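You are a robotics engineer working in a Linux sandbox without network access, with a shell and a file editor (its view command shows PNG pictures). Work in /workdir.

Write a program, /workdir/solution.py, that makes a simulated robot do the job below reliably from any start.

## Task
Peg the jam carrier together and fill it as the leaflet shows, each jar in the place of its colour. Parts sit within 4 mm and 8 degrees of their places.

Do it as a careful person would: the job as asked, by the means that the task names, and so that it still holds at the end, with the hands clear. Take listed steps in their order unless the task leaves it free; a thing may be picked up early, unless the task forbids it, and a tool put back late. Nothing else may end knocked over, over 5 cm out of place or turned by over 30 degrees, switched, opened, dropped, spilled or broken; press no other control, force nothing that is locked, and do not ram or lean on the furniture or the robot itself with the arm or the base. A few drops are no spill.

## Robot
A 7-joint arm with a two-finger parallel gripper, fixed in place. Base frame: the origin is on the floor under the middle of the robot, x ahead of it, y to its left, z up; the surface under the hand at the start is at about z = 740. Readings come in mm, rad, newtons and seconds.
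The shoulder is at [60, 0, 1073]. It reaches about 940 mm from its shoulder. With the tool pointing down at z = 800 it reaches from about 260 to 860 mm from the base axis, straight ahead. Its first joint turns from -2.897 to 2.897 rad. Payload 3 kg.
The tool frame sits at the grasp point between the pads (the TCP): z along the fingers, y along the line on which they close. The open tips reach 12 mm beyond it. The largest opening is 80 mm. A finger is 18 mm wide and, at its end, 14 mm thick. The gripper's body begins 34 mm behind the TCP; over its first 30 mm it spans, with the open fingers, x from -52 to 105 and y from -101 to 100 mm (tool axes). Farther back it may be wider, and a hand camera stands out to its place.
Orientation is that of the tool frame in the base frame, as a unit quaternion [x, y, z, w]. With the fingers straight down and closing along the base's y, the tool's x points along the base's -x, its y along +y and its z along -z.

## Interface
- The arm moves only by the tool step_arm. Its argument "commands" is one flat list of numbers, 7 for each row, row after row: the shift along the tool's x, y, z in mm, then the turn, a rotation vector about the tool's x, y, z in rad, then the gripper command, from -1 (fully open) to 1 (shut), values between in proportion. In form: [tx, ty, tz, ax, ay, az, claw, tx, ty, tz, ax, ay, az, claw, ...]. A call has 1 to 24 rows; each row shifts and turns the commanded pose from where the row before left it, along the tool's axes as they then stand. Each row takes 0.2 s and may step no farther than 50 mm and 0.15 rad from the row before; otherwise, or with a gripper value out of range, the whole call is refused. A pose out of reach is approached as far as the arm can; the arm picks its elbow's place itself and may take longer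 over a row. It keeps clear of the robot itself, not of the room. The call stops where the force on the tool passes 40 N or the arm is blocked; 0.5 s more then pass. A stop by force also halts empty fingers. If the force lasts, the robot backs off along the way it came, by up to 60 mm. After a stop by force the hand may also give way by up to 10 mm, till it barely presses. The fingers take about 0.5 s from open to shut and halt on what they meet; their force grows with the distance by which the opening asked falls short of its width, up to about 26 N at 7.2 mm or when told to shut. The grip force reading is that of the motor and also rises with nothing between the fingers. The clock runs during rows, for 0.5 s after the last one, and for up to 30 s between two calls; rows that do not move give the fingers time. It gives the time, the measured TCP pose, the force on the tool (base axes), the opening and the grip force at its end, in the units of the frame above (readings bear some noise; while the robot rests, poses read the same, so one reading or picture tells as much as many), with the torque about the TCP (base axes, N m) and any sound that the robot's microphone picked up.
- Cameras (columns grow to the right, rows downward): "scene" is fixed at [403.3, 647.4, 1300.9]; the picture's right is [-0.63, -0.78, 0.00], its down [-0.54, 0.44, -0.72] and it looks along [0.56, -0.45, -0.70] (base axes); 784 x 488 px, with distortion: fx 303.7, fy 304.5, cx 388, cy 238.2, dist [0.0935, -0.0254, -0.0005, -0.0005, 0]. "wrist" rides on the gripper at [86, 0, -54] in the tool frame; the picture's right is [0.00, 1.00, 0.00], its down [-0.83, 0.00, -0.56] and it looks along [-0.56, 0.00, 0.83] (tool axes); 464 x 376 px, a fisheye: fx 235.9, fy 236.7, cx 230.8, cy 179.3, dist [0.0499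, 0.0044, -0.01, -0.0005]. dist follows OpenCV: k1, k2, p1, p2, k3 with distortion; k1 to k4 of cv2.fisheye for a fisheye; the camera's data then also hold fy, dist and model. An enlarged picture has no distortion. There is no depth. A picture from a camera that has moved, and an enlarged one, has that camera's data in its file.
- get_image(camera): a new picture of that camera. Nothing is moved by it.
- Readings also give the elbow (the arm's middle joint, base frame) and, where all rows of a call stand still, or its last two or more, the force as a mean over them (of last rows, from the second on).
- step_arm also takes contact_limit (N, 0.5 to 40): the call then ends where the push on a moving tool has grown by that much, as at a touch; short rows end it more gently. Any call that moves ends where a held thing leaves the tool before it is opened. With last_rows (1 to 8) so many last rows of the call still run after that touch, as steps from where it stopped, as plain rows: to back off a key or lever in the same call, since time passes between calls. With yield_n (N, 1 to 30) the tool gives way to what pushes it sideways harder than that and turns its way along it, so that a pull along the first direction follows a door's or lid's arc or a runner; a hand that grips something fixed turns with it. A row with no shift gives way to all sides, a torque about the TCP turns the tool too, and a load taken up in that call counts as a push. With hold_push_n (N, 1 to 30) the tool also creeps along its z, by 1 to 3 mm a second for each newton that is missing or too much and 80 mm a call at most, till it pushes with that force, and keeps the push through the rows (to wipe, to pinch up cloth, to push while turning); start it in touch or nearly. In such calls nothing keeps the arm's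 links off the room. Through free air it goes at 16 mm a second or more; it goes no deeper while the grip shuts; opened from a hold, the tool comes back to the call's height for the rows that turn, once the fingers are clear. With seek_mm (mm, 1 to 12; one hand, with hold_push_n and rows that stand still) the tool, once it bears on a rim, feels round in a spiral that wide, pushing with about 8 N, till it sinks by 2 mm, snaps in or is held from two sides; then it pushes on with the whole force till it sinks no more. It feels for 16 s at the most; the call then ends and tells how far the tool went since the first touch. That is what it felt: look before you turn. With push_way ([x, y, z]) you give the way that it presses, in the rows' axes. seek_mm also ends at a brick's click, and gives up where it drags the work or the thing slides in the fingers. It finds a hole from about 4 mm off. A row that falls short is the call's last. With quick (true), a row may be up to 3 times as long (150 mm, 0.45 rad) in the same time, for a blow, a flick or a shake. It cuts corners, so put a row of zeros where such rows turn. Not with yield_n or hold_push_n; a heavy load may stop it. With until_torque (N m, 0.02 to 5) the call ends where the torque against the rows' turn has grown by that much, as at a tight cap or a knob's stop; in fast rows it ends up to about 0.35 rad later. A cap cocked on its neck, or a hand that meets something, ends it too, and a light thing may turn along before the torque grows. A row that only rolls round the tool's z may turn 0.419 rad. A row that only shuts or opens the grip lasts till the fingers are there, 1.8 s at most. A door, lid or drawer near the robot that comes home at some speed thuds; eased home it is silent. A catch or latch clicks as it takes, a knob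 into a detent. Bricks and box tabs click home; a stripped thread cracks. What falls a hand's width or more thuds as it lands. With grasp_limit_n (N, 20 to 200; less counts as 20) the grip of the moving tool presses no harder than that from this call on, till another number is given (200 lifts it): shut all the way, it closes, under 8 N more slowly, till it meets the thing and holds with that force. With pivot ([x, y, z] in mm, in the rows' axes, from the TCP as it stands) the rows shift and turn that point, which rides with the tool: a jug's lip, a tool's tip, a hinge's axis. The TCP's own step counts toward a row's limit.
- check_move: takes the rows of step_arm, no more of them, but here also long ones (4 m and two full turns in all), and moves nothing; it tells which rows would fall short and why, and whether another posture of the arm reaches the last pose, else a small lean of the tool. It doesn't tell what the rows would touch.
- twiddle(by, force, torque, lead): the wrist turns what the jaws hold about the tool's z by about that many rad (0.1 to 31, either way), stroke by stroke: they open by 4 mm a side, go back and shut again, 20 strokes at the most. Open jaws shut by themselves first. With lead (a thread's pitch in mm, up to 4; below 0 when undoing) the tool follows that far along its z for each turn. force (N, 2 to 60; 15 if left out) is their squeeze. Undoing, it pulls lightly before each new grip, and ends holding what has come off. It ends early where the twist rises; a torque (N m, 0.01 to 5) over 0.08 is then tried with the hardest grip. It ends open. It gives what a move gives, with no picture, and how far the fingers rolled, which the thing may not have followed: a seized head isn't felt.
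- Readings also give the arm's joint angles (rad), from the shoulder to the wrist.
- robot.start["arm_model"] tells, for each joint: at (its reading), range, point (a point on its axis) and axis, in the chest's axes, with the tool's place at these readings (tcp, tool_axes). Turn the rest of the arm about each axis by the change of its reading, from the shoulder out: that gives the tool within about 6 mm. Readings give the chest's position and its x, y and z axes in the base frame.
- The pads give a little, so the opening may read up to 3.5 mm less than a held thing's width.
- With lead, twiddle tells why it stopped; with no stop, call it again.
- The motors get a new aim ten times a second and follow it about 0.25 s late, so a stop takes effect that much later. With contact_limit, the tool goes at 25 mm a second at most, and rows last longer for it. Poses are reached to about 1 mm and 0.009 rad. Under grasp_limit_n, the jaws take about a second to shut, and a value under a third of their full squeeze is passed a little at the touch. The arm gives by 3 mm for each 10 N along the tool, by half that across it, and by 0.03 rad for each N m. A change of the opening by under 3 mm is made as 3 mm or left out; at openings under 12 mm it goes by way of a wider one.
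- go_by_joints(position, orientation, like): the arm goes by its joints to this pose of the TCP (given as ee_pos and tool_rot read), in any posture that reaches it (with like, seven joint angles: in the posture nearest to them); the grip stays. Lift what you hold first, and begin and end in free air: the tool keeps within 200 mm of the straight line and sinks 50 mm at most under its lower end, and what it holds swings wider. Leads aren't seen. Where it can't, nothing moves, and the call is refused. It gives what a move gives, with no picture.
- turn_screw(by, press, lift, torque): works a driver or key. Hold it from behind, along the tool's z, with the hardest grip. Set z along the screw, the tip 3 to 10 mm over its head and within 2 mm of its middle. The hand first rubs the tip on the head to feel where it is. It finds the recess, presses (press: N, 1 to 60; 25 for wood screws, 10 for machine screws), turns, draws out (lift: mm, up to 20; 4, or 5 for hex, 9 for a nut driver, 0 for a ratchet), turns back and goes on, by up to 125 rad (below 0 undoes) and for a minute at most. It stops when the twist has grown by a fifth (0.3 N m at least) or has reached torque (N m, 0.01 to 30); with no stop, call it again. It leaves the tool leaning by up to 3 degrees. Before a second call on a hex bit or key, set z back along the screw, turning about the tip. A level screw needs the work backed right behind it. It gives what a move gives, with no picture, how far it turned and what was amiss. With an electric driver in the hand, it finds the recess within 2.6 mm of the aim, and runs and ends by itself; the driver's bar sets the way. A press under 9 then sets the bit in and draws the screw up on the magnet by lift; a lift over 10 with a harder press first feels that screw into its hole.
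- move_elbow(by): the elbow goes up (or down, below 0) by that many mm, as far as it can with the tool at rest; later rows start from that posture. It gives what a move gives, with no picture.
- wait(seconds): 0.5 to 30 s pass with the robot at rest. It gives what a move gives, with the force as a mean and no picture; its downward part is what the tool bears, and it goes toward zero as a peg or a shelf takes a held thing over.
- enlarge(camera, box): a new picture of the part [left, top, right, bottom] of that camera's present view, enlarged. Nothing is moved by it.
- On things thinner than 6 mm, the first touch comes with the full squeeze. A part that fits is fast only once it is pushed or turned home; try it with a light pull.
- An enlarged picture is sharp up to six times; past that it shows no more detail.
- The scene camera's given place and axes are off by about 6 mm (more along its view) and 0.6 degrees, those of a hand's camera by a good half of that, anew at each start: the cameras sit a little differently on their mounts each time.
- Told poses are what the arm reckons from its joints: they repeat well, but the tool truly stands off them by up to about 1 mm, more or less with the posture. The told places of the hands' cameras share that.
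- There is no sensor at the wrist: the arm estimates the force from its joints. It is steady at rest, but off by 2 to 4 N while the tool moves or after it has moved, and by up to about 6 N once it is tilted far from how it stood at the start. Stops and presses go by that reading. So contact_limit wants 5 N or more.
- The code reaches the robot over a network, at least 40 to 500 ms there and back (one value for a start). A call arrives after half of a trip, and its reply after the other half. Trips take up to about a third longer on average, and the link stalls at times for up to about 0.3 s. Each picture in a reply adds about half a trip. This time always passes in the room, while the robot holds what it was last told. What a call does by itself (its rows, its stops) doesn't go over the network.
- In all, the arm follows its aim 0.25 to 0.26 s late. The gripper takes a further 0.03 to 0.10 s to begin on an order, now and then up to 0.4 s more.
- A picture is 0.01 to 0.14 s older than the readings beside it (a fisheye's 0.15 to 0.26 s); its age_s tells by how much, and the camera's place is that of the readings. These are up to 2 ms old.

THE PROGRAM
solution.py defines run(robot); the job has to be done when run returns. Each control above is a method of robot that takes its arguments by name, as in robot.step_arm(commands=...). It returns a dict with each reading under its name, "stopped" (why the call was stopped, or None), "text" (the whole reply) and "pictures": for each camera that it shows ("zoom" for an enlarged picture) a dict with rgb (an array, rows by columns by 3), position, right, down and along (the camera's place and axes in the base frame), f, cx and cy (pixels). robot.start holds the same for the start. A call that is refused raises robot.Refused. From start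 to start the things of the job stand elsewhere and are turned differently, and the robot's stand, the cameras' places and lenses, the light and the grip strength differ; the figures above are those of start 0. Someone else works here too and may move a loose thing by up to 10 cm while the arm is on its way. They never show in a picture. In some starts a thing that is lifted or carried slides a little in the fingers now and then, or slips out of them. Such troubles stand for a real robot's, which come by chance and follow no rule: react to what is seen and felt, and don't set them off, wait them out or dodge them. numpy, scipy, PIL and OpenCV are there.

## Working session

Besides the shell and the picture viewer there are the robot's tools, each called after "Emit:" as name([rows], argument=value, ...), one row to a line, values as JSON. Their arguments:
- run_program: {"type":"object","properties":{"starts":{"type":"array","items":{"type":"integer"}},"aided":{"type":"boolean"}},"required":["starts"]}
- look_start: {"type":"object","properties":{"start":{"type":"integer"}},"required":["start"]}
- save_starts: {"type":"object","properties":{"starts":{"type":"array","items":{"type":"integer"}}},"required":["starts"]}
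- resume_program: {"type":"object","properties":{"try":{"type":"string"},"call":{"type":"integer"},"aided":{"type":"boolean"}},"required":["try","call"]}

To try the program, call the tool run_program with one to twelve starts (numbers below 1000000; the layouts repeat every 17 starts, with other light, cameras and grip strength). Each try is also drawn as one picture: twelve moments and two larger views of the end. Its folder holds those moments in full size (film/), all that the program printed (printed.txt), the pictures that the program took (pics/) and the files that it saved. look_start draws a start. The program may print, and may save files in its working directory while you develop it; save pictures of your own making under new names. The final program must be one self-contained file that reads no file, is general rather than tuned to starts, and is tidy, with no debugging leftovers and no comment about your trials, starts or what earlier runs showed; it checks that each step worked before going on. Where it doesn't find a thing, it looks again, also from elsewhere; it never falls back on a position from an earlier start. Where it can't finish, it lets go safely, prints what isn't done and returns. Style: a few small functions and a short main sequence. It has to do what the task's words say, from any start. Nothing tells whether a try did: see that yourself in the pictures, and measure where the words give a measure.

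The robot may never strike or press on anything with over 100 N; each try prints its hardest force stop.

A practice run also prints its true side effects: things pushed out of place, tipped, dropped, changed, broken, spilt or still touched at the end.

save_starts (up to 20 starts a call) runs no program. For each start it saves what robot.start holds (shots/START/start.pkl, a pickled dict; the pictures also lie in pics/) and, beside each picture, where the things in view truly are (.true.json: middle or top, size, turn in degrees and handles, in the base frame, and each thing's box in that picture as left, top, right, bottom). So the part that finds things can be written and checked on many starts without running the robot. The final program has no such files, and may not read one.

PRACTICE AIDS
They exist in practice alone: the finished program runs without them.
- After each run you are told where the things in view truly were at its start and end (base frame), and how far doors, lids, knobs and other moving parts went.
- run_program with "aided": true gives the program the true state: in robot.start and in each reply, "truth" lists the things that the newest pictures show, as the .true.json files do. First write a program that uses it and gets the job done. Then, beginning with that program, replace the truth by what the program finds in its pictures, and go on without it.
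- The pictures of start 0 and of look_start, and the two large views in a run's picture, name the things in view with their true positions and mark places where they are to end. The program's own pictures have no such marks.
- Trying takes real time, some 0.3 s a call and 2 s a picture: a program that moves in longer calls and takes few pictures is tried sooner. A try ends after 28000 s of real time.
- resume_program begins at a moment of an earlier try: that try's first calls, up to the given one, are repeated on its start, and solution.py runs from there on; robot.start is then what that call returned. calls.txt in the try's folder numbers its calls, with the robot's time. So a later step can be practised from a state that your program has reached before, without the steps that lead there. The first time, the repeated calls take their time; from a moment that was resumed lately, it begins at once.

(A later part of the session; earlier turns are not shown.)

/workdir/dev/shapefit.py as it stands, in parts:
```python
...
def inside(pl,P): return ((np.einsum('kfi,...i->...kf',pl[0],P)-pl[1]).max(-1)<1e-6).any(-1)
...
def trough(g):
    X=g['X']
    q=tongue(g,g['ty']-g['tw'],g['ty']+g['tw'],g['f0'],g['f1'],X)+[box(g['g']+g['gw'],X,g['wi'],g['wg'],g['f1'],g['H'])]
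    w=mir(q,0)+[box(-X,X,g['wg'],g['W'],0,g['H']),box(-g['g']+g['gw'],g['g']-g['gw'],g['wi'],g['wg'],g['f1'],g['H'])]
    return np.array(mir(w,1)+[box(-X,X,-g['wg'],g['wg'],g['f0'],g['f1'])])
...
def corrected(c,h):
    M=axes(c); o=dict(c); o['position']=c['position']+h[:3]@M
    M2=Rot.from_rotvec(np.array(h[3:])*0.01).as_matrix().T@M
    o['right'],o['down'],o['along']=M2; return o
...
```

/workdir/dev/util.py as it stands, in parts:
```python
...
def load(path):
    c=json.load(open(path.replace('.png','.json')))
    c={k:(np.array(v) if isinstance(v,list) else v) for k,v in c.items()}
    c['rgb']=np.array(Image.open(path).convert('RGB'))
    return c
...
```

```bash
cd /workdir/dev; cat > p1_geom.py <<'E'
"""Pegs the jam carrier together and fills it, in the order of the leaflet.

Parts are found and measured by fitting their edges in pictures of the wrist camera.
Lengths are in mm, angles in rad; a pose is a 4 x 4 matrix in the base frame.
"""
from itertools import product

import cv2
import numpy as np
from scipy.ndimage import gaussian_filter1d
from scipy.spatial import ConvexHull
from scipy.spatial.transform import Rotation

TABLE = 740.0
X, Y, Z = np.eye(3)
rad = np.radians
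inv = np.linalg.inv
norm = np.linalg.norm


# ---------------------------------------------------------------- poses

def pose(place=(0, 0, 0), axes=np.eye(3)):
    matrix = np.eye(4)
    matrix[:3, :3], matrix[:3, 3] = axes, place
    return matrix


def shift(x=0.0, y=0.0, z=0.0):
    return pose((x, y, z))


def turn(vector):
    return pose(axes=Rotation.from_rotvec(vector).as_matrix())


def on_table(x, y, yaw=0.0):
    return shift(x, y, TABLE) @ turn(Z * yaw)


def apply(matrix, points):
    return np.asarray(points, float) @ matrix[:3, :3].T + matrix[:3, 3]


def unit(vectors):
    return vectors / (norm(vectors, axis=-1, keepdims=True) + 1e-12)


def rotvec(matrix):
    return Rotation.from_matrix(matrix[:3, :3]).as_rotvec()


def wrap(angle):
    return (angle + np.pi) % (2 * np.pi) - np.pi


def bearing(vector):
    return np.arctan2(vector[1], vector[0])


def heading(angle):
    return np.array([np.cos(angle), np.sin(angle), 0.0])


def blend(a, b, share):
    """The pose that lies that share of the way from a to b."""
    axes = (a @ turn(rotvec(inv(a) @ b) * share))[:3, :3]
    return pose(a[:3, 3] + (b - a)[:3, 3] * share, axes)


# ---------------------------------------------------------------- shapes

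def loft(axis, start, first, end, second):
    """A convex piece between two rectangles (low, high, low, high) that lie across an axis."""
    return np.array([np.insert([rect[i], rect[j]], axis, level)
                     for level, rect in ((start, np.float64(first)), (end, np.float64(second)))
                     for i, j in ((0, 2), (1, 2), (1, 3), (0, 3))])


def box(x0, x1, y0, y1, z0, z1):
    return loft(2, z0, (x0, x1, y0, y1), z1, (x0, x1, y0, y1))


def mirrored(pieces, axis):
    return pieces + [piece * (1 - 2 * np.eye(3)[axis]) for piece in pieces]


def tongue(start, y, half, z):
    """A chamfered tenon with a peg hole, as on the trough and at the ends of the handle."""
    low, high, top = y - half, y + half, z + 12
    return [box(start, 114.5, low, high, z, top), box(130.5, 142.5, low, high, z, top),
            box(114.5, 130.5, low, y - 4.5, z, top), box(114.5, 130.5, y + 4.5, high, z, top),
            loft(0, 142.5, (low, high, z, top), 146, (low + 2, high - 2, z + 1.8, top - 1.8))]


class Shape:
    """A union of convex pieces, with points along its edges and over its faces."""
    EDGES = ((0, 1), (1, 2), (2, 3), (3, 0), (4, 5), (5, 6), (6, 7), (7, 4),
             (0, 4), (1, 5), (2, 6), (3, 7))
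    FACES = np.array([(0, 1, 2, 3), (4, 5, 6, 7), (0, 1, 5, 4), (1, 2, 6, 5), (2, 3, 7, 6), (3, 0, 4, 7)])

    def __init__(self, pieces, step=3.0, mesh=5.0):
        self.pieces = np.array(pieces)
        self.corners = self.pieces.reshape(-1, 3)
        self.middle = (self.corners.min(0) + self.corners.max(0)) / 2
        self.radius = norm(self.corners - self.middle, axis=1).max()
        faces = self.pieces[:, self.FACES]
        normals = unit(np.cross(faces[:, :, 2] - faces[:, :, 0], faces[:, :, 3] - faces[:, :, 1]))
        outward = faces.mean(2) - self.pieces.mean(1)[:, None]
        self.normals = normals * np.sign((normals * outward).sum(-1))[..., None]
        self.offsets = (self.normals * faces.mean(2)).sum(-1)
        self.points, self.tangents = self.edge_points(step)
        self.skin = np.concatenate([self.face_points(face, mesh) for face in faces.reshape(-1, 4, 3)])
        self.skin = self.skin[np.unique(np.round(self.skin / (0.6 * mesh)), axis=0, return_index=True)[1]]

    def edge_points(self, step):
        points, tangents = [], []
        for piece, (i, j) in product(self.pieces, self.EDGES):
            length = norm(piece[j] - piece[i])
            count = int(min(length, 20 + length / 3) / step + 0.4)
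            points += [piece[i] + (piece[j] - piece[i]) * (k + 0.5) / count for k in range(count)]
            tangents += [unit(piece[j] - piece[i])] * count
        points, tangents = np.array(points), np.array(tangents)
        across = unit(np.cross(tangents, (0.31, 0.57, 0.76)))
        angles = (np.arange(24)[:, None, None] + 0.37) * np.pi / 12
        ring = points + 0.2 * (across * np.cos(angles) + np.cross(tangents, across) * np.sin(angles))
        solid = (self.depth(ring) < 0).sum(0)
        real = (solid != 12) & (solid < 23)
        return points[real], tangents[real]

    @staticmethod
    def face_points(face, mesh):
        a, b, c, d = face
        u = np.linspace(0, 1, int(norm(b - a) / mesh) + 2)[:, None, None]
        v = np.linspace(0, 1, int(norm(d - a) / mesh) + 2)[None, :, None]
        return ((a + (b - a) * u) * (1 - v) + (d + (c - d) * u) * v).reshape(-1, 3)

    def heights(self, points):
        flat = points @ self.normals.reshape(-1, 3).T
        return flat.reshape(points.shape[:-1] + self.offsets.shape) - self.offsets

    def depth(self, points):
        """How far, at least, points lie outside the shape; below zero inside."""
        return self.heights(points).max(-1).min(-1)

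    def hides(self, points, eye):
        """Whether the shape lies between each point and the eye."""
        near = self.heights(points) + 0.05
        slope = self.heights(eye) + 0.05 - near
        cut = -near / np.where(abs(slope) < 1e-9, 1e-9, slope)
        enter = np.where(slope <= -1e-9, cut, 0).max(-1)
        leave = np.where(slope > -1e-9, cut, 1).min(-1)
        return (np.maximum(enter, 0) < np.minimum(leave, 1)).any(-1)


def trough_shape():
    quarter = tongue(102, 45, 13, 12) + [box(38.6, 102, 67, 71, 24, 60)]
    side = mirrored(quarter, 0) + [box(-102, 102, 71, 77, 0, 60), box(-31.4, 31.4, 67, 71, 24, 60)]
    return Shape(mirrored(side, 1) + [box(-102, 102, -71, 71, 12, 24)])


def board_shape():
    strips = [(-77, 77, 0, 11.4), (-31.4, 31.4, 11.4, 24.6), (58.6, 77, 11.4, 24.6), (-77, -58.6, 11.4, 24.6),
              (-77, 77, 24.6, 60), (-21, 21, 100, 131.4), (11.6, 21, 131.4, 144.6),
              (-21, -11.6, 131.4, 144.6), (-21, 21, 144.6, 162)]
    return Shape([box(-6, 6, *strip) for strip in strips] + [loft(2, 60, (-6, 6, -40, 40), 100, (-6, 6, -21, 21))])


def jar_shape():
    slabs = [apply(turn(Z * k * np.pi / 4), box(-25.4, 25.4, -10.5, 10.5, 0, 65.8)) for k in range(4)]
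    shape = Shape(slabs)
    rim = np.array([heading(angle) for angle in np.arange(48) * np.pi / 24])
    shape.points, shape.tangents = rim * 25 + 66 * Z, np.cross(Z, rim)
    return shape


TROUGH = trough_shape()
BOARD = board_shape()
JAR = jar_shape()
HANDLE = Shape(mirrored(tongue(0, 0, 11, 0), 0), 2.0)
SHORT = Shape(mirrored([box(-3, 3, 3.5, 70.4, 18, 36)], 1) + [box(-3, 3, -70.4, 70.4, 0, 18)], 2.0)
LONG = Shape(mirrored([box(-3, 3, 38.5, 101, 0, 18)], 1)
             + [box(-3, 3, -31.5, 31.5, 0, 18), box(-3, 3, -101, 101, 18, 36)], 2.0)
PEG = Shape([box(-7, 7, -7, 7, 22, 53), box(-7.5, 7.5, -4, 4, 6, 22),
             loft(2, 0, (-5, 5, -2.2, 2.2), 6, (-7.5, 7.5, -4, 4))], 1.5, 4.0)
RACK = Shape([box(-191, 21, -111, 111, 0, 15)], 4.0, 10.0)
BLOCK = Shape([box(-50, 50, -70, 70, 0, 30)], 4.0, 10.0)
HAND = Shape([box(-21, 21, -101, 101, -105, -34), box(-32, 32, -32, 32, -110, -84),
              box(-52, -20, -18, 18, -85, -43), box(73, 112, -16, 16, -86, -46),
              loft(0, 30, (-7, 7, -106, -90), 85, (-7, 7, -84, -68)),
              box(-46, 46, -46, 90, -135, -105), box(-56, 56, -56, 56, -290, -135)], 20.0, 20.0)
FINGER = Shape([box(-9, 9, 0, 14, -10, 11), loft(2, -10, (-10, 10, 3, 16), -22, (-10.5, 10.5, 12, 27)),
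                box(-10.5, 10.5, 12, 27, -34, -22)], 3.0, 20.0)


class Thing:
    def __init__(self, name, shape, place):
        self.name, self.shape, self.pose = name, shape, place
        self.seat = None
        self.lost = False

    @property
    def middle(self):
        return apply(self.pose, self.shape.middle)


def hand_parts(tool, opening):
    """The shapes and poses of the gripper's body and fingers."""
    return [(HAND, tool)] + [(FINGER, tool @ turn(Z * side) @ shift(y=opening / 2)) for side in (0, np.pi)]
E
cat > p2_view.py <<'E'


# ---------------------------------------------------------------- pictures

class View:
    """An enlarged wrist picture, with the tool's pose at the time."""

    def __init__(self, picture, tool, opening, mount):
        self.rgb = picture["rgb"]
        self.tones = np.sqrt(self.rgb.astype(np.float32) * 255)
        self.f, self.centre = picture["f"], np.array([picture["cx"], picture["cy"]])
        self.size = np.array(self.rgb.shape[1::-1])
        self.told, self.mount = told_pose(picture), mount
        self.tool, self.hand = tool, hand_parts(tool, opening)
        self.maps = {}

    @property
    def camera(self):
        return self.told @ self.mount.pose

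    def project(self, points):
        local = apply(inv(self.camera), points)
        return self.centre + self.f * local[..., :2] / np.maximum(local[..., 2:], 1)

    def rays(self, pixels):
        flat = (np.asarray(pixels, float) - self.centre) / self.f
        return unit(np.insert(flat, 2, 1, axis=-1) @ self.camera[:3, :3].T)

    def at_height(self, pixels, height):
        rays, eye = self.rays(pixels), self.camera[:3, 3]
        return eye + rays * (TABLE + height - eye[2]) / np.minimum(rays[..., 2:], -0.05)

    def pixel_mm(self, point):
        return apply(inv(self.camera), point)[2] / self.f

    def shows(self, points, blockers=(), border=4):
        """Which of the points lie in the picture with nothing known in front of them."""
        pixels, eye = self.project(points), self.camera[:3, 3]
        free = ((pixels > border) & (pixels < self.size - 1 - border)).all(-1)
        for shape, place in list(blockers) + self.hand:
            to_middle, ways = apply(place, shape.middle) - eye, unit(points - eye)
            near = free & (norm(np.cross(ways, to_middle), axis=1) < shape.radius)
            if near.any():
                free[near] = ~shape.hides(apply(inv(place), points[near]), apply(inv(place), eye))
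        return free

    def outline(self, shape, place, blockers=()):
        """The visible edge points of a shape, their pixels and the normals there."""
        points = apply(place, shape.points)
        seen = self.shows(points, [(shape, place), *blockers]) & (points[:, 2] > TABLE - 3)
        points, pixels = points[seen], self.project(points[seen])
        along = self.project(points + 0.1 * shape.tangents[seen] @ place[:3, :3].T) - pixels
        return points, pixels, unit(along)[:, ::-1] * (1, -1)

    def sample(self, image, pixels):
        grid = np.float32(pixels).reshape(len(pixels), -1, 2)
        values = cv2.remap(image, grid, None, cv2.INTER_LINEAR, borderMode=cv2.BORDER_REPLICATE)
        return values.reshape(pixels.shape[:-1] + image.shape[2:])

    def edge_maps(self, blur):
        """For eight directions, how edge-like each pixel is across that direction (0 to 1)."""
        if blur not in self.maps:
            smooth = cv2.GaussianBlur(self.tones, (0, 0), 0.9)
            gx, gy = cv2.Sobel(smooth, -1, 1, 0) / 8, cv2.Sobel(smooth, -1, 0, 1) / 8
            maps = []
            for c, s, _ in map(heading, np.arange(8) * np.pi / 8):
                level = np.maximum(0, norm(gx * c + gy * s, axis=-1) - 1.5 * norm(gy * c - gx * s, axis=-1)) ** 2
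                level = cv2.GaussianBlur(level / (level + 12), (0, 0), 0.7)
                maps.append(cv2.dilate(level, np.ones((2 * blur + 1, 2 * blur + 1))))
            self.maps[blur] = np.array(maps)
        return self.maps[blur]

    def nearest_edges(self, pixels, normals, reach):
        """For each pixel: the offset along its normal to the likeliest edge, and that edge's strength."""
        steps = np.arange(-reach - 2, reach + 2.01, 0.5)
        along = (normals[:, ::-1] * (1, -1))[:, None, None] * np.array([-2, -1, 0, 1, 2])[:, None]
        grid = pixels[:, None, None] + steps[:, None, None] * normals[:, None, None] + along
        profile = self.sample(self.tones, grid).mean(2)
        slope = 2 * norm(gaussian_filter1d(profile, 1.4, axis=1, order=1), axis=-1)
        inner = slope[:, 1:-1]
        peaks = (inner >= slope[:, :-2]) & (inner > slope[:, 2:]) & (abs(steps[1:-1]) <= reach)
        merit = peaks * np.minimum(inner, 20) * np.exp(-0.85 * (steps[1:-1] / reach) ** 2)
        best, rows = merit.argmax(1) + 1, np.arange(len(pixels))
        before, peak, after = (slope[rows, best + k] for k in (-1, 0, 1))
        fine = np.clip(0.25 * (before - after) / np.minimum(before - 2 * peak + after, -1e-6), -0.5, 0.5)
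        return steps[best] + fine, peak * (merit.max(1) > 0)


def told_pose(picture):
    axes = np.column_stack([picture["right"], picture["down"], picture["along"]])
    return pose(picture["position"], Rotation.from_matrix(axes).as_matrix())


def edge_planes(view, shape, place, blockers, reach, offset=0.0):
    """Pairs visible edge points with planes through the camera and the picture's edges."""
    points, pixels, normals = view.outline(shape, place, blockers)
    if len(points) < 4:
        return np.zeros((0, 3)), np.zeros((0, 3)), np.zeros(0), np.zeros(0)
    scale = view.pixel_mm(points.mean(0))
    steps, strength = view.nearest_edges(pixels + offset, normals, max(1.5, reach / scale))
    found = pixels + offset + normals * steps[:, None]
    planes = unit(np.cross(view.rays(found), view.rays(found + normals[:, ::-1] * (1, -1))))
    misses = ((points - view.camera[:3, 3]) * planes).sum(1)
    return points, planes, misses, np.clip((strength - 2) / 6, 0, 1)


def levers(points, planes, frame):
    """How the misses change as the points shift along, and turn about, the axes of a frame."""
    axes = frame[:3, :3]
    return np.hstack([planes @ axes, np.cross(points - frame[:3, 3], planes) @ axes])


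def robust_step(jacobian, misses, weights, scale, spread, so_far):
    """A least-squares step that ignores outliers and keeps the total within a prior spread."""
    prior, step = (1.0 / np.asarray(spread, float)) ** 2, np.zeros(len(spread))
    for widen in (4, 2, 1, 1, 1):
        trust = weights / (1 + ((misses + jacobian @ step) / (scale * widen)) ** 2)
        weighted = jacobian.T * trust
        step = -np.linalg.solve(weighted @ jacobian + np.diag(prior), weighted @ misses + prior * so_far)
    return step


def nudge(step):
    return shift(*step[:3]) @ turn(step[3:6])


STANDING = (20, 20, 1e-3, 1e-5, 1e-5, 0.3)


def fit(shape, place, views, blockers=(), spread=STANDING, frame=None, reaches=(3, 2, 1.2, 0.8)):
    """Refines a pose; the spread tells how freely it may move in the frame's axes.

    Returns the pose and the share of its visible edges that the pictures bear out.
    """
    frame = pose(place[:3, 3]) if frame is None else frame
    start, total = place, np.zeros(6)
    for reach in reaches:
        points, planes, misses, weights = map(np.concatenate, zip(
            *[edge_planes(view, shape, place, blockers, reach) for view in views]))
        if len(points) < 12:
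            return start, 0.0
        jacobian = levers(points, planes, frame)
        step = robust_step(jacobian, misses, weights, reach / 4, spread, total)
        total += step
        place = frame @ nudge(total) @ inv(frame) @ start
    tolerance = max(0.5, 0.8 * views[0].pixel_mm(place[:3, 3]))
    return place, np.mean(weights * (abs(misses + jacobian @ step) < tolerance))


def search(shape, guesses, views, radius, step, blockers=(), most=250):
    """Slides each guessed pose over the table; returns the best score and pose of each, best first."""
    line = np.arange(-(radius // step), radius // step + 1) * step
    moves = np.array([(x, y, 0) for x in line for y in line if np.hypot(x, y) <= radius], float)
    results = []
    for guess in guesses:
        scores, count = np.zeros(len(moves)), 0
        for view in views:
            points, _, normals = view.outline(shape, guess, blockers)
            if len(points) < 8:
                continue
            thin = slice(None, None, len(points) // most + 1)
            maps = view.edge_maps(int(np.clip(step / view.pixel_mm(points.mean(0)) / 2 + 0.3, 0, 8)))
            pixels = np.clip(view.project(points[thin] + moves[:, None]) + 0.5, 0, view.size - 1).astype(int)
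            sector = np.round(bearing(normals[thin].T) * 8 / np.pi).astype(int) % 8
            scores += maps[sector, pixels[..., 1], pixels[..., 0]].sum(1)
            count += len(sector)
        results.append((scores.max() / (count + 10), shift(*moves[scores.argmax()]) @ guess))
    return sorted(results, key=lambda result: -result[0])


def yawed(place, angles):
    """The pose turned on the spot about the vertical, by each of the angles."""
    spot = pose(place[:3, 3])
    return [spot @ turn(Z * angle) @ inv(spot) @ place for angle in angles]


def calibrate(mount, shape, place, views):
    """Finds how the wrist camera truly sits, from pictures of one standing shape; returns that shape's pose."""
    spread, total, start = (4, 4, 4, 0.008, 0.008, 0.008) + STANDING, np.zeros(12), place
    frame, error = pose(start[:3, 3]), mount.pose
    for slide, reach in ((16, 2), (6, 2), (0, 2), (0, 1.5), (0, 1), (0, 0.8)):
        rows = []
        for view in views:
            offset = 0.0
            if slide:
                rough = search(shape, [place], [view], slide, 1.0)[0][1]
                offset = view.project(apply(rough, shape.middle)) - view.project(apply(place, shape.middle))
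            points, planes, misses, weights = edge_planes(view, shape, place, (), reach, offset)
            jacobian = np.hstack([-levers(points, planes, view.camera), levers(points, planes, frame)])
            rows.append((jacobian, misses, weights / 4))
        total += robust_step(*map(np.concatenate, zip(*rows)), reach / (1.5 if slide else 4), spread, total)
        mount.pose, place = error @ nudge(total[:6]), frame @ nudge(total[6:]) @ inv(frame) @ start
    return place
E
cat > p3_arm.py <<'E'


# ---------------------------------------------------------------- the arm

DOWN = pose(axes=np.diag([-1.0, 1.0, -1.0]))


class Trouble(Exception):
    """A step did not go as planned."""


def tool_pose(reading):
    return pose(reading["ee_pos"], Rotation.from_quat(reading["tool_rot"]).as_matrix())


def twist_and_lean(tool, near=0.0):
    """Splits the tool's turn from straight down into a twist about the vertical and a lean."""
    axis = np.cross(-Z, tool[:3, 2])
    lean = unit(axis) * np.arctan2(norm(axis), -tool[2, 2])
    twist = bearing((turn(-lean) @ tool @ DOWN)[:3, 0])
    return near + wrap(twist - near), lean


class Kinematics:
    """The arm's joint model, to tell beforehand which poses it reaches well."""

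    def __init__(self, start):
        model = start["arm_model"]
        chest = pose(start["chest position"], np.transpose(start["chest axes"]))
        self.at, self.limits = np.array(model["at"]), np.array(model["range"]).T
        self.points, self.axes = apply(chest, model["point"]), unit(np.array(model["axis"]) @ chest[:3, :3].T)
        self.tool, self.shoulder = tool_pose(start), self.points[0]

    def forward(self, joints):
        """Tool poses for rows of joint angles, with each joint's point and axis."""
        motion, points, axes = np.tile(np.eye(4), (len(joints), 1, 1)), [], []
        for point, axis, angles in zip(self.points, self.axes, (joints - self.at).T):
            points.append(motion[:, :3, :3] @ point + motion[:, :3, 3])
            axes.append(motion[:, :3, :3] @ axis)
            hinge = np.tile(np.eye(4), (len(joints), 1, 1))
            hinge[:, :3, :3] = Rotation.from_rotvec(angles[:, None] * axis).as_matrix()
            hinge[:, :3, 3] = point - hinge[:, :3, :3] @ point
            motion = motion @ hinge
        return motion @ self.tool, np.stack(points, 1), np.stack(axes, 1)

    def solve(self, tools):
        """Elbow-up joint angles for tool poses, and the strain of each: 0 is easy, inf is out of reach."""
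        tools = np.array(tools)
        side = bearing((tools[:, :3, 3] - 200 * tools[:, :3, 2] - self.shoulder).T)
        joints = np.tile([0, 0.2, 0, 2.0, 0, 1.0, 0], (len(tools), 1))
        middle = self.limits[:, 6].mean()
        joints[:, 0] = side
        joints[:, 6] = [angle - twist_and_lean(tool, angle - middle)[0] for angle, tool in zip(side, tools)]
        for _ in range(25):
            reached, points, axes = self.forward(joints)
            error = np.hstack([(tools - reached)[:, :3, 3] / 300, Rotation.from_matrix(
                tools[:, :3, :3] @ reached[:, :3, :3].transpose(0, 2, 1)).as_rotvec()])
            columns = np.concatenate([np.cross(axes, reached[:, None, :3, 3] - points) / 300, axes], -1)
            stiffness = np.diag([1, 1, 30, 1, 1, 1, 1]) * 0.002
            pull = columns @ error[..., None] - (0.004 * joints * np.eye(7)[2])[..., None]
            step = np.linalg.solve(columns @ columns.transpose(0, 2, 1) + stiffness, pull)[..., 0]
            joints = np.clip(joints + np.clip(step, -0.4, 0.4), *self.limits)
        room = np.minimum(joints - self.limits[0], self.limits[1] - joints)
        room[:, 3] = np.minimum(room[:, 3] + 0.03, joints[:, 3] - 0.5)
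        strain = (np.clip(1 - room / 0.45, 0, 1) ** 2).sum(1) + 0.1 * joints[:, 4] ** 2
        return joints, np.where((norm(error, axis=1) < 0.006) & (room.min(1) > 0.08), strain, np.inf)


class Arm:
    """Moves the tool along straight lines, keeps track of its aim and takes wrist pictures."""

    def __init__(self, robot):
        self.robot, self.reading = robot, robot.start
        self.kinematics = Kinematics(robot.start)
        self.aim, self.opening = self.tool, 80.0
        self.lens = robot.start["pictures"]["wrist"]
        self.camera = inv(self.tool) @ told_pose(self.lens)
        self.mount = Thing("camera mount", None, pose())

    @property
    def tool(self):
        return tool_pose(self.reading)

    @property
    def width(self):
        return self.reading["grip_width"]

    @property
    def joints(self):
        return np.array(self.reading["joint angles"])

    def follow(self, poses, pace=30.0, swing=0.12, **options):
        """Runs through poses, at most so many mm and rad a row; returns why it stopped, or None."""
        rows, here, claw = [], self.aim, 1 - self.opening / 40
        for goal in poses:
            count = int(max(norm((goal - here)[:3, 3]) / pace, norm(rotvec(inv(here) @ goal)) / swing)) + 1
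            for way in [blend(here, goal, (k + 1) / count) for k in range(count)]:
                step, here = inv(here) @ way, way
                rows.append((way, [*step[:3, 3], *rotvec(step), claw]))
        for first in range(0, len(rows), 24):
            batch = rows[first:first + 24]
            self.reading = self.robot.step_arm(commands=[float(n) for _, row in batch for n in row], **options)
            self.aim = batch[-1][0]
            if self.reading["stopped"] or norm((self.aim - self.tool)[:3, 3]) > 12:
                self.aim = self.tool
                return self.reading["stopped"] or "it fell short"
        return None

    def go(self, *poses, **options):
        stopped = self.follow(poses, **options)
        if stopped:
            raise Trouble(f"the arm stopped: {stopped}")

    def settle(self, goal, joints):
        """Takes up the planned posture at a pose in free air; this also makes the aim exact."""
        quaternion = Rotation.from_matrix(goal[:3, :3]).as_quat()
        try:
            self.reading = self.robot.go_by_joints(
                position=goal[:3, 3].tolist(), orientation=quaternion.tolist(), like=joints.tolist())
        except self.robot.Refused as refusal:
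            raise Trouble(f"a pose was refused: {refusal}")
        self.aim = self.tool if self.reading["stopped"] else goal
        if self.reading["stopped"]:
            raise Trouble(f"the arm stopped: {self.reading['stopped']}")

    def jaws(self, opening, **options):
        self.opening = float(np.clip(opening, 0, 80))
        self.follow([self.aim], **options)
        return self.width

    def rest(self):
        self.reading = self.robot.wait(seconds=0.5)
        return np.array(self.reading["wrist_force"])

    def picture(self, points, margin=10):
        """An enlarged wrist picture that holds the points, as far as the lens allows."""
        self.rest()
        local = apply(inv(self.tool @ self.camera), points)
        angle = np.arctan2(norm(local[:, :2], axis=1), local[:, 2])[:, None]
        pixels = unit(local[:, :2]) * angle * (1 + self.lens["dist"][0] * angle ** 2) * self.lens["f"]
        low, high = np.clip([pixels.min(0) - margin, pixels.max(0) + margin], -170, 170)
        half = max(*(high - low) / 2, 36)
        middle = np.clip((low + high) / 2, half - 170, 170 - half) + (self.lens["cx"], self.lens["cy"])
        frame = [int(n) for n in (*middle - half, *middle + half)]
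        picture = self.robot.enlarge(camera="wrist", box=frame)["pictures"]["zoom"]
        return View(picture, told_pose(picture) @ inv(self.camera), self.width, self.mount)
E
cat p1_geom.py p2_view.py p3_arm.py > core.py; python3 -c "
import time; t=time.time()
from core import *
print(time.time()-t)
for n in 'TROUGH BOARD JAR HANDLE SHORT LONG PEG'.split(): print(n,len(eval(n).points),len(eval(n).skin))
import pickle
np.set_printoptions(precision=2,suppress=True,linewidth=200)
K=Kinematics(pickle.load(open('../shots/0/start.pkl','rb')))
T=[shift(r,0,800)@turn(Y*-a)@DOWN for a in (0,.35,.7,-.35) for r in (300,350,600,800,850,900,950)]
t=time.time(); q,s=K.solve(T); print(time.time()-t); print(s.reshape(4,-1)); print(q[[2,3,11,19,23]])
"
```

```text
0.6884195804595947
TROUGH 1516 7152
BOARD 498 2058
JAR 48 1722
HANDLE 700 1126
SHORT 284 666
LONG 392 930
PEG 322 280
0.010080575942993164
[[ inf  inf 0.   0.   0.04  inf  inf]
 [ inf  inf 0.   0.   0.   0.    inf]
 [ inf  inf  inf 0.07 0.   0.   0.19]
 [0.62 0.21 0.    inf  inf  inf  inf]]
[[ 0.    0.46  0.    2.24  0.    0.44 -0.  ]
 [ 0.    0.95 -0.    1.32  0.    0.87 -0.  ]
 [ 0.    0.98  0.    1.38  0.    0.43 -0.  ]
 [ 0.    1.13  0.    1.28  0.    0.03 -0.  ]
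 [ 0.    0.58 -0.    1.96  0.    0.96 -0.  ]]
```

```bash
cd /workdir/dev; python3 -c "
from core import *
import pickle
np.set_printoptions(precision=2,suppress=True,linewidth=200)
K=Kinematics(pickle.load(open('../shots/0/start.pkl','rb')))
T=[shift(r,0,z)@turn(Y*-a)@DOWN for a,r,z in ((0,300,800),(0,350,800),(0,380,800),(0,400,800),(0,350,950),(0,400,950),(.35,400,800),(.35,450,800),(.7,600,800),(.35,450,950),(0,870,800),(.35,930,800))]
q,s=K.solve(T); print(np.c_[q,s,(K.forward(q)[0]-T)[:,:3,3]])
"; grep -E "peg|jar|handle|trough" ../layouts.txt | python3 -c "
import sys,re,numpy as np
D={}
for l in sys.stdin:
    n=l.split('[')[0].strip().split()[-1]; x,y,z=map(float,re.findall(r'-?[0-9.]+',l)[:3]); D.setdefault(n,[]).append(np.hypot(x-60,y))
for k,v in D.items(): print(k,np.sort(v)[:6].round(),np.sort(v)[-8:].round())"
```

```text
[[  0.    -0.09  -0.     3.04   0.01   0.04  -0.01    inf  89.21   0.24  44.79]
 [  0.     0.04   0.     3.04   0.01   0.06  -0.      inf   0.    -0.     0.  ]
 [  0.     0.09   0.     2.95   0.     0.11  -0.     0.54   0.    -0.     0.  ]
 [  0.     0.12   0.     2.89   0.     0.13  -0.     0.37   0.    -0.     0.  ]
 [ -0.    -0.65   0.     3.02   0.     0.77  -0.      inf  -0.    -0.    -0.  ]
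 [ -0.    -0.44   0.     2.87   0.     0.71  -0.     0.32  -0.    -0.    -0.  ]
 [ -0.     0.26  -0.     3.03  -0.    -0.5    0.      inf   0.     0.     0.  ]
 [ -0.     0.29  -0.     2.89  -0.    -0.39   0.     0.72   0.     0.     0.  ]
 [ -0.     0.61   0.     2.51  -0.    -0.58   0.      inf -12.62   0.01 -19.55]
 [  0.    -0.37  -0.     2.95   0.     0.2   -0.     0.56  -0.     0.     0.  ]
 [  0.     1.45  -0.     0.39   0.     1.29   0.      inf  -4.97   0.     0.46]
 [  0.     1.51  -0.     0.39   0.     0.89  -0.      inf  -5.12   0.     0.78]]
trough [471. 480. 497. 511. 530. 532.] [542. 562. 582. 597. 619. 639. 639. 704.]
bar [328. 347. 351. 376. 400. 404.] [423. 447. 450. 472. 495. 495. 496. 654.]
jar [363. 398. 488. 510. 531. 540.] [815. 837. 840. 853. 855. 861. 883. 885.]
peg [368. 422. 426. 447. 488. 504.] [815. 822. 852. 859. 860. 863. 887. 891.]
```

```bash
cd /workdir/dev; sed -i 's/room\[:, 3\] + 0.03/room[:, 3] + 0.06/' p3_arm.py; cat > p4_cell.py <<'E'


# ---------------------------------------------------------------- moving among the things

def gap(parts, points, far=30.0):
    """The least distance from placed shapes to the points, up to far."""
    least = far
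    for shape, place in parts:
        local = apply(inv(place), points)
        near = local[((local > shape.corners.min(0) - far) & (local < shape.corners.max(0) + far)).all(1)]
        if len(near):
            least = min(least, shape.depth(near).min())
    return least


def lowest(parts):
    return min(apply(place, shape.corners)[:, 2].min() for shape, place in parts) - TABLE


def skin(things):
    return np.concatenate([np.zeros((0, 3))] + [apply(thing.pose, thing.shape.skin) for thing in things])


class Cell:
    """The arm together with what is known of the things on the table."""

    def __init__(self, robot):
        self.arm = Arm(robot)
        self.things = []
        self.held = self.grip = None

    def named(self, name):
        return [thing for thing in self.things if thing.name == name]

    def others(self, *leave_out):
        return [thing for thing in self.things if thing not in leave_out and not thing.lost]

    def blockers(self, view, *leave_out):
        return [(thing.shape, view.tool @ inv(self.grip) if thing is self.held else thing.pose)
                for thing in self.others(*leave_out)]

    def moving_parts(self, tool):
        load = [(self.held.shape, tool @ inv(self.grip))] if self.held else []
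        return hand_parts(tool, self.arm.width) + load

    def travel(self, goal):
        """Goes up, across at the lowest clear height and down to a pose in free air."""
        arm, points = self.arm, skin(self.others(self.held))
        (joints,), _ = arm.kinematics.solve([goal])
        ends = [twist_and_lean(tool, q[0] + q[2] * np.cos(q[1]) - q[6])
                for tool, q in ((arm.aim, arm.joints), (goal, joints))]
        start, way = arm.aim[:3, 3], (goal - arm.aim)[:3, 3]
        count = int(max(norm(way) / 28, abs(ends[1][0] - ends[0][0]) / 0.11, norm(ends[1][1] - ends[0][1]) / 0.08)) + 1
        direct = [shift(*start + way * s) @ turn(ends[0][1] * (1 - s) + ends[1][1] * s)
                  @ turn(Z * (ends[0][0] * (1 - s) + ends[1][0] * s)) @ DOWN for s in np.linspace(0, 1, count + 1)]
        wanted = min(20.0, 4 + 0.15 * norm(way) + 20 * abs(ends[1][0] - ends[0][0]))
        for level in min(start[2], goal[2, 3]) + np.arange(0, 330, 20):
            path = [shift(z=max(0, level - tool[2, 3])) @ tool for tool in direct]
            if all(min(gap(parts, points), lowest(parts)) >= wanted for parts in map(self.moving_parts, path)):
                break
        else:
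            raise Trouble("there is no clear way")
        arm.go(*path, goal, pace=40, swing=0.145)
        arm.settle(goal, joints)

    def look_at(self, point, distance, headings=np.arange(12) * np.pi / 6, slants=(34, 20, 48), prefer=None):
        """Brings the camera to face a point from a clear pose that is easy to reach."""
        arm, points = self.arm, skin(self.others(self.held))
        options = []
        for way, (rank, slant) in product(headings, enumerate(slants)):
            camera = shift(*point) @ turn(Z * way) @ turn(Y * -rad(slant)) @ DOWN @ turn(Z * np.pi / 2)
            options.append((camera @ shift(z=-distance) @ inv(arm.camera), 0.4 * rank))
        joints, strain = arm.kinematics.solve([tool for tool, _ in options])
        costs = strain + [cost for _, cost in options] + 0.15 * norm(joints - arm.joints, axis=1)
        scenery = [(thing.shape, thing.pose) for thing in self.others(self.held, prefer)]
        for k in np.argsort(costs)[:np.isfinite(costs).sum()]:
            tool = options[k][0]
            parts, eye = self.moving_parts(tool), (tool @ arm.camera)[:3, 3]
            hidden = prefer and any(shape.hides(apply(inv(place), [point]), apply(inv(place), eye))[0]
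                                    for shape, place in scenery)
            if not hidden and min(gap(parts, points), lowest(parts)) > 20:
                return self.travel(tool)
        raise Trouble("there is no place to look from")

    def clearance(self, tools, opening, points):
        parts = [part for tool in tools for part in hand_parts(tool, opening)]
        return min(gap(parts, points), lowest(parts) + 4)
E
cat > dbg.py <<'E'


# ---- DEV ONLY
import pickle, time, os, sys, traceback
np.set_printoptions(precision=2, suppress=True, linewidth=200)
_n=[0]
def draw(view, items, tag='', blockers=()):
    im=cv2.resize(view.rgb,None,fx=1.5,fy=1.5,interpolation=cv2.INTER_CUBIC)
    for (shape,place),col in zip(items,[(0,255,0),(0,255,255),(255,0,255)]*9):
        for q in view.outline(shape,place,[i for i in items if i[1] is not place])[1]:
            cv2.circle(im,(int((q[0]*1.5+.25)*4),int((q[1]*1.5+.25)*4)),3,col,-1,cv2.LINE_AA,2)
    cv2.putText(im,f'{_n[0]} {tag}',(4,18),0,.6,(255,255,255),2)
    cv2.imwrite(f'dbg_{_n[0]:03d}.jpg',im[...,::-1]); _n[0]+=1
def rel(a,b):
    d=inv(a)@b; return np.r_[d[:3,3],np.degrees(rotvec(d))]
def truth_things(start):
    out=[]
    for t in start['truth']:
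        n=t['name']; x,y,_=t['centre']; P=shift(x,y,t['foot_top_z'][0])@turn(Z*rad(t['yaw']))
        if n=='long divider': P=P@turn(Z*-np.pi/2); out.append(Thing('rack',RACK,shift(z=-5)@P))
        name,shape={'carrier trough':('trough',TROUGH),'end board':('board',BOARD),'short divider':('short',SHORT),'long divider':('long',LONG),'handle bar':('handle',HANDLE),'peg':('peg',PEG)}.get(n,('jar',JAR))
        out.append(Thing(name,shape,P))
    return out
def save_state(cell,tag):
    a=cell.arm
    pickle.dump(dict(things=[(t.name,t.pose,t.seat) for t in cell.things],mount=a.mount.pose,camera=a.camera,aim=a.aim,opening=a.opening),open(f'state_{tag}.pkl','wb'))
    print('STATE',tag,a.reading['clock'])
E
cat > e1.py <<'E'
def gripat(point,closing,approach):
    return pose(point,np.column_stack([np.cross(closing,approach),closing,approach]))
def leaning(point,closing,lean,flip):
    # approach straight down, turned about the closing axis by lean
    return gripat(point,closing*flip,turn(closing*lean)[:3,:3]@-Z)
def choose(cell,thing,grips,routes,opening,release):
    arm=cell.arm; pts=skin(cell.others(thing)); best=[]
    opts=[(g,c,r) for g,c in grips for r in routes]
    _,s=arm.kinematics.solve([t for g,c,r in opts for t in (thing.pose@g,r[0]@g,r[-1]@g)])
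    for (g,c,r),st in zip(opts,s.reshape(-1,3).sum(1)):
        if np.isfinite(st):
            a=cell.clearance([shift(z=h)@thing.pose@g for h in (0,20,50)],opening,pts); b=cell.clearance([p@g for p in r]+[shift(z=h)@r[-1]@g for h in (20,50)],release,pts)
            if min(a,b)>0: best.append((st+c+3/(1+a)+3/(1+b),g,r,a,b))
    best.sort(key=lambda b:b[0]); print('choose',thing.name,len(best),[best[0][i] for i in (0,3,4)] if best else None)
    return best[0][1:3] if best else None
def take(cell,thing,g,opening,up=60):
    arm=cell.arm
    arm.jaws(opening); cell.travel(shift(z=up)@thing.pose@g)
    v=arm.picture(apply(thing.pose,thing.shape.corners))
    old=thing.pose
    thing.pose,sc=fit(thing.shape,thing.pose,[v],cell.blockers(v,thing),STANDING if thing.name!='board' else (5,5,.01,.01,.01,.1)); draw(v,[(thing.shape,thing.pose)],'hover'); print(' hover',rel(old,thing.pose),round(sc,2))
    arm.go(shift(z=20)@thing.pose@g); arm.go(thing.pose@g,pace=5,contact_limit=10)
    w=arm.jaws(0); F=arm.rest(); print(' width',w,arm.reading['finger_force'],F)
    cell.held,cell.grip=thing,inv(thing.pose)@arm.tool
    arm.go(shift(z=20)@arm.aim,pace=5); arm.go(shift(z=30)@arm.aim); print(' lifted',arm.rest(),arm.width)
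INHAND=(3,.6,3,.02,.1,.02)
def inhand(cell,v):
    t=cell.held; old=cell.grip
    p,sc=fit(t.shape,v.tool@inv(cell.grip),[v],cell.blockers(v,t),INHAND,v.tool); cell.grip=inv(p)@v.tool; t.pose=p
    print(' inhand change',rel(cell.grip,old),round(sc,2))
def both(cell,trough,pts,tag):
    v=cell.arm.picture(pts); old=trough.pose
    if cell.held: inhand(cell,v)
    P,sc=fit(TROUGH,trough.pose,[v],cell.blockers(v,trough),(20,20,.3,.001,.001,.3))
    for t in cell.things:
        if t.seat is not None: t.pose=P@inv(old)@t.pose
    trough.pose=P
    print(' trough',rel(old,P),round(sc,2), 'held in trough',rel(P,cell.held.pose) if cell.held else '')
    draw(v,[(TROUGH,P)]+[(t.shape,t.pose) for t in cell.things if t is cell.held or t.seat is not None],tag)
    return v
def drop(cell,release,seat):
    arm=cell.arm; t=cell.held; t.pose=arm.tool@inv(cell.grip); t.seat=seat; cell.held=None
    arm.jaws(release); arm.go(shift(z=15)@arm.aim,pace=5); arm.go(shift(z=45)@arm.aim)
def check(cell,trough,t,pts):
    v=both(cell,trough,pts,'after')
    t.pose,sc=fit(t.shape,t.pose,[v],cell.blockers(v,t),(2,2,2,.05,.05,.05)); print(' RESULT',t.name,rel(trough.pose,t.pose),round(sc,2))
def calib(cell,trough):
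    arm=cell.arm; views=[]; b=bearing(trough.pose[:3,3])
    for h,d,sl in ((0,380,20),(1.6,330,34),(-1.6,330,34),(0,260,10)):
        cell.look_at(trough.middle,d,[b+h],[sl,sl-10,sl+10]); views.append(arm.picture(apply(trough.pose,TROUGH.corners)))
        print('cam',rel(arm.camera,inv(arm.tool)@views[-1].told))
    old=trough.pose; trough.pose=calibrate(arm.mount,TROUGH,trough.pose,views); print('mount',rel(pose(),arm.mount.pose),rel(old,trough.pose))
    for v in views: p,sc=fit(TROUGH,trough.pose,[v]); print(rel(trough.pose,p),sc)
def boards(cell,trough):
    arm=cell.arm
    for board,side in zip(sorted(cell.named('board'),key=lambda t:norm(t.middle-trough.middle)),(0,np.pi)):
        grips=[(leaning((0,0,151),Y,0,f),0) for f in (1,-1)]
        end=turn(Z*side); opts=[]
        routes=[[trough.pose@end@shift(x,0,z)@turn(Z*k) for x,z in ((155,40),(155,0),(108,0))] for k in (0,np.pi)]
        for r in routes:
            gs=[(g,c) for g,c in grips if (inv(trough.pose@end)@r[-1]@g)[0,0]<0]
            o=choose(cell,board,gs,[r],62,52)
            if o: opts.append(o)
        g,r=opts[0]; seat=inv(trough.pose)@r[-1]
        take(cell,board,g,62)
        v=arm.picture(apply(arm.tool@inv(cell.grip),BOARD.corners)); inhand(cell,v); draw(v,[(BOARD,board.pose)],'held')
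        at=lambda x,z:trough.pose@end@shift(x,0,z)@inv(end)@seat@cell.grip
        cell.travel(at(47,40))
        pts=apply(trough.pose@end,box(80,160,-77,77,0,60))
        both(cell,trough,pts,'above'); arm.go(at(47,4),pace=10); both(cell,trough,pts,'low')
        arm.go(at(47,.4),at(42,.4),at(30,.4),pace=2); both(cell,trough,pts,'in'); print(arm.reading['wrist_force'])
        arm.go(at(-1.5,.3),pace=3); both(cell,trough,pts,'home'); print(arm.reading['wrist_force'])
        drop(cell,52,seat); check(cell,trough,board,apply(board.pose,BOARD.corners))
def run(robot):
    cell=Cell(robot); cell.things=truth_things(robot.start); trough=cell.named('trough')[0]
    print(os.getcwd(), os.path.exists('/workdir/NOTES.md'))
    calib(cell,trough); save_state(cell,'cal')
    boards(cell,trough); save_state(cell,'boards')
E
cat p1_geom.py p2_view.py p3_arm.py p4_cell.py dbg.py e1.py > ../solution.py
```

```text
(no output)
```

Emit:
run_program(starts=[0], aided=true)

```text
start 0: the program ran to its end; ended at 110 s after 83 calls; force stops 0; side effects: none; picture: runs/009_start0/film.png
truly, at the start (base frame, mm): carrier trough middle [583.0, 99.0, 770.0], turned -91.0 degrees; end board middle [522.0, 511.0, 826.0], turned -93.0 degrees; short divider middle [517.0, 426.0, 763.0], turned -93.0 degrees; end board middle [519.0, 469.0, 826.0], turned -93.0 degrees; short divider middle [515.0, 386.0, 763.0], turned -93.0 degrees; long divider middle [512.0, 346.0, 763.0], turned -3.0 degrees; handle bar middle [468.0, -191.0, 746.0], turned -91.0 degrees; peg middle [455.0, 286.0, 766.0], turned 53.0 degrees; peg middle [568.0, 594.0, 766.0], turned 44.0 degrees; peg middle [516.0, 276.0, 766.0], turned -154.0 degrees; peg middle [814.0, 412.0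, 766.0], turned 160.0 degrees; peg middle [673.0, 276.0, 766.0], turned 144.0 degrees; peg middle [707.0, 306.0, 766.0], turned 98.0 degrees; strawberry jam jar middle [413.0, 83.0, 773.0], turned -170.0 degrees; strawberry jam jar middle [737.0, -209.0, 773.0], turned -100.0 degrees; peach jam jar middle [574.0, -199.0, 773.0], turned -63.0 degrees
truly, at the end (base frame, mm): carrier trough middle [583.0, 99.0, 770.0], turned -91.0 degrees; end board middle [585.0, 207.0, 821.0], turned -91.0 degrees; short divider middle [517.0, 426.0, 763.0], turned -93.0 degrees; end board middle [581.0, -9.0, 821.0], turned 89.0 degrees; short divider middle [515.0, 386.0, 763.0], turned -93.0 degrees; long divider middle [512.0, 346.0, 763.0], turned -3.0 degrees; handle bar middle [468.0, -191.0, 746.0], turned -91.0 degrees; peg middle [455.0, 286.0, 766.0], turned 53.0 degrees; peg middle [568.0, 594.0, 766.0], turned 44.0 degrees; peg middle [516.0, 276.0, 766.0], turned -154.0 degrees; peg middle [814.0, 412.0, 766.0], turned 160.0 degrees; peg middle [673.0, 276.0, 766.0], turned 144.0 degrees; peg middle [707.0, 306.0, 766.0], turned 98.0 degrees; strawberry jam jar middle [413.0, 83.0, 773.0], turned -170.0 degrees; peach jam jar middle [574.0, -199.0, 773.0], turned -63.0 degrees; grape jam jar middle [750.0, 175.0, 773.0], turned 159.0 degrees
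/workdir/runs/009_start0 True
cam [-0.   -0.37  0.03 -0.12 -0.04 -0.06]
cam [-0.27 -1.18 -0.24 -0.17  0.1  -0.06]
cam [ 0.71 -0.12  0.13 -0.05 -0.16 -0.13]
cam [ 0.08 -0.53 -0.04 -0.1  -0.   -0.14]
mount [0. 0. 0. 0. 0. 0.] [0. 0. 0. 0. 0. 0.]
[0. 0. 0. 0. 0. 0.] 0.0
[0. 0. 0. 0. 0. 0.] 0.0
[0. 0. 0. 0. 0. 0.] 0.0
[0. 0. 0. 0. 0. 0.] 0.0
STATE cal 26.4
choose board 0 None
choose board 1 [np.float64(0.2217744436443928), np.float64(23.0), 30.0]
 hover [ 0.  0.  0.  0.  0. -0.] 0.0
 width 42.1 26.4 [-2.6  1.7 -1.6]
 lifted [-0.6  1.9  0. ] 42.1
 inhand change [-0. -0.  0.  0. -0. -0.] 0.0
 inhand change [ 0. -0.  0. -0. -0. -0.] 0.0
 trough [0. 0. 0. 0. 0. 0.] 0.0 held in trough [154.29  -0.36  39.62   0.28   0.46 179.99]
 inhand change [-0.  0.  0. -0.  0. -0.] 0.0
 trough [0. 0. 0. 0. 0. 0.] 0.0 held in trough [154.15  -0.29   3.8    0.3    0.47 179.99]
 inhand change [-0. -0. -0.  0.  0.  0.] 0.0
 trough [0. 0. 0. 0. 0. 0.] 0.0 held in trough [137.36  -0.11   0.2    0.29   0.44 180.  ]
[-1.3, -1.8, -1.3]
 inhand change [-0. -0.  0. -0. -0. -0.] 0.0
 trough [0. 0. 0. 0. 0. 0.] 0.0 held in trough [105.73  -0.33   0.08   0.21   0.46 179.98]
[-0.7, 1.4, -1.4]
 trough [0. 0. 0. 0. 0. 0.] 0.0 held in trough 
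 RESULT board [105.79  -0.47   0.1    0.25   0.25 179.87] 0.0
choose board 0 None
choose board 1 [np.float64(0.1935484488409937), 30.0, 30.0]
 hover [ 0. -0.  0.  0.  0. -0.] 0.0
 width 42.1 25.6 [-2.3  0.9 -0.2]
 lifted [-3.6  0.3 -0.4] 42.1
 inhand change [ 0. -0.  0.  0.  0. -0.] 0.0
 inhand change [ 0. -0.  0. -0.  0. -0.] 0.0
 trough [0. 0. 0. 0. 0. 0.] 0.0 held in trough [-154.96    0.57   40.05    0.11    0.24   -0.14]
 inhand change [ 0. -0.  0. -0.  0.  0.] 0.0
 trough [0. 0. 0. 0. 0. 0.] 0.0 held in trough [-155.28    0.33    4.16    0.11    0.24   -0.12]
 inhand change [-0.  0.  0. -0.  0.  0.] 0.0
 trough [0. 0. 0. 0. 0. 0.] 0.0 held in trough [-138.18   -0.28    0.47    0.11    0.25   -0.13]
[-3.0, 3.9, -2.0]
 inhand change [-0. -0.  0. -0. -0.  0.] 0.0
 trough [0. 0. 0. 0. 0. 0.] 0.0 held in trough [-107.11    0.13    0.43    0.12    0.42   -0.06]
[-3.0, 3.2, -0.1]
 trough [0. 0. 0. 0. 0. 0.] 0.0 held in trough 
 RESULT board [-107.06    0.04    0.3     0.08    0.25   -0.06] 0.0
STATE boards 110.4
```

```bash
cd /workdir; cat runs/009_start0/printed.txt | head -60; ls runs/009_start0
```

```text
/workdir/runs/009_start0 True
cam [-0.   -0.37  0.03 -0.12 -0.04 -0.06]
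cam [-0.27 -1.18 -0.24 -0.17  0.1  -0.06]
cam [ 0.71 -0.12  0.13 -0.05 -0.16 -0.13]
cam [ 0.08 -0.53 -0.04 -0.1  -0.   -0.14]
mount [0. 0. 0. 0. 0. 0.] [0. 0. 0. 0. 0. 0.]
[0. 0. 0. 0. 0. 0.] 0.0
[0. 0. 0. 0. 0. 0.] 0.0
[0. 0. 0. 0. 0. 0.] 0.0
[0. 0. 0. 0. 0. 0.] 0.0
STATE cal 26.4
choose board 0 None
choose board 1 [np.float64(0.2217744436443928), np.float64(23.0), 30.0]
 hover [ 0.  0.  0.  0.  0. -0.] 0.0
 width 42.1 26.4 [-2.6  1.7 -1.6]
 lifted [-0.6  1.9  0. ] 42.1
 inhand change [-0. -0.  0.  0. -0. -0.] 0.0
 inhand change [ 0. -0.  0. -0. -0. -0.] 0.0
 trough [0. 0. 0. 0. 0. 0.] 0.0 held in trough [154.29  -0.36  39.62   0.28   0.46 179.99]
 inhand change [-0.  0.  0. -0.  0. -0.] 0.0
 trough [0. 0. 0. 0. 0. 0.] 0.0 held in trough [154.15  -0.29   3.8    0.3    0.47 179.99]
 inhand change [-0. -0. -0.  0.  0.  0.] 0.0
 trough [0. 0. 0. 0. 0. 0.] 0.0 held in trough [137.36  -0.11   0.2    0.29   0.44 180.  ]
[-1.3, -1.8, -1.3]
 inhand change [-0. -0.  0. -0. -0. -0.] 0.0
 trough [0. 0. 0. 0. 0. 0.] 0.0 held in trough [105.73  -0.33   0.08   0.21   0.46 179.98]
[-0.7, 1.4, -1.4]
 trough [0. 0. 0. 0. 0. 0.] 0.0 held in trough 
 RESULT board [105.79  -0.47   0.1    0.25   0.25 179.87] 0.0
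choose board 0 None
choose board 1 [np.float64(0.1935484488409937), 30.0, 30.0]
 hover [ 0. -0.  0.  0.  0. -0.] 0.0
 width 42.1 25.6 [-2.3  0.9 -0.2]
 lifted [-3.6  0.3 -0.4] 42.1
 inhand change [ 0. -0.  0.  0.  0. -0.] 0.0
 inhand change [ 0. -0.  0. -0.  0. -0.] 0.0
 trough [0. 0. 0. 0. 0. 0.] 0.0 held in trough [-154.96    0.57   40.05    0.11    0.24   -0.14]
 inhand change [ 0. -0.  0. -0.  0.  0.] 0.0
 trough [0. 0. 0. 0. 0. 0.] 0.0 held in trough [-155.28    0.33    4.16    0.11    0.24   -0.12]
 inhand change [-0.  0.  0. -0.  0.  0.] 0.0
 trough [0. 0. 0. 0. 0. 0.] 0.0 held in trough [-138.18   -0.28    0.47    0.11    0.25   -0.13]
[-3.0, 3.9, -2.0]
 inhand change [-0. -0.  0. -0. -0.  0.] 0.0
 trough [0. 0. 0. 0. 0. 0.] 0.0 held in trough [-107.11    0.13    0.43    0.12    0.42   -0.06]
[-3.0, 3.2, -0.1]
 trough [0. 0. 0. 0. 0. 0.] 0.0 held in trough 
 RESULT board [-107.06    0.04    0.3     0.08    0.25   -0.06] 0.0
STATE boards 110.4
calls.txt
dbg_000.jpg
dbg_001.jpg
dbg_002.jpg
dbg_003.jpg
dbg_004.jpg
dbg_005.jpg
dbg_006.jpg
dbg_007.jpg
dbg_008.jpg
dbg_009.jpg
dbg_010.jpg
dbg_011.jpg
dbg_012.jpg
dbg_013.jpg
film
film.png
pics
printed.txt
solution.py
state_boards.pkl
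state_cal.pkl
```

```bash
cd /workdir/dev; python3 - <<'E'
s=open('p2_view.py').read()
s=s.replace("self.tool, self.hand = tool, hand_parts(tool, opening)","self.tool, self.hand = tool, [(PALM, tool)] + hand_parts(tool, opening)[1:]")
open('p2_view.py','w').write(s)
s=open('p1_geom.py').read()
s=s.replace("HAND = Shape([box(-21, 21, -101, 101, -105, -34), box","PALM = Shape([box(-21, 21, -101, 101, -105, -34)], 20.0, 20.0)\nHAND = Shape([*PALM.pieces, box")
open('p1_geom.py','w').write(s)
E
cat > e2.py <<'E'
def run(robot):
    cell=Cell(robot); cell.things=truth_things(robot.start); trough=cell.named('trough')[0]; arm=cell.arm
    b=bearing(trough.pose[:3,3]); log=[]
    for h,d,sl in ((0,380,20),(1.6,330,34),(-1.6,330,34),(0,260,10),(.8,300,34),(-.8,300,34),(2.4,300,50),(-2.4,300,50)):
        cell.look_at(trough.middle,d,[b+h],[sl,sl-10,sl+10])
        for k in range(2):
            v=arm.picture(apply(trough.pose,TROUGH.corners)); T0=arm.tool; arm.rest()
            print(rel(arm.aim,T0),rel(T0,arm.tool)[:3],rel(T0,v.tool)); log.append((arm.aim,T0,arm.joints))
    pickle.dump(log,open('log.pkl','wb'))
E
cat p1_geom.py p2_view.py p3_arm.py p4_cell.py dbg.py e2.py > ../solution.py
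```

```text
(no output)
```

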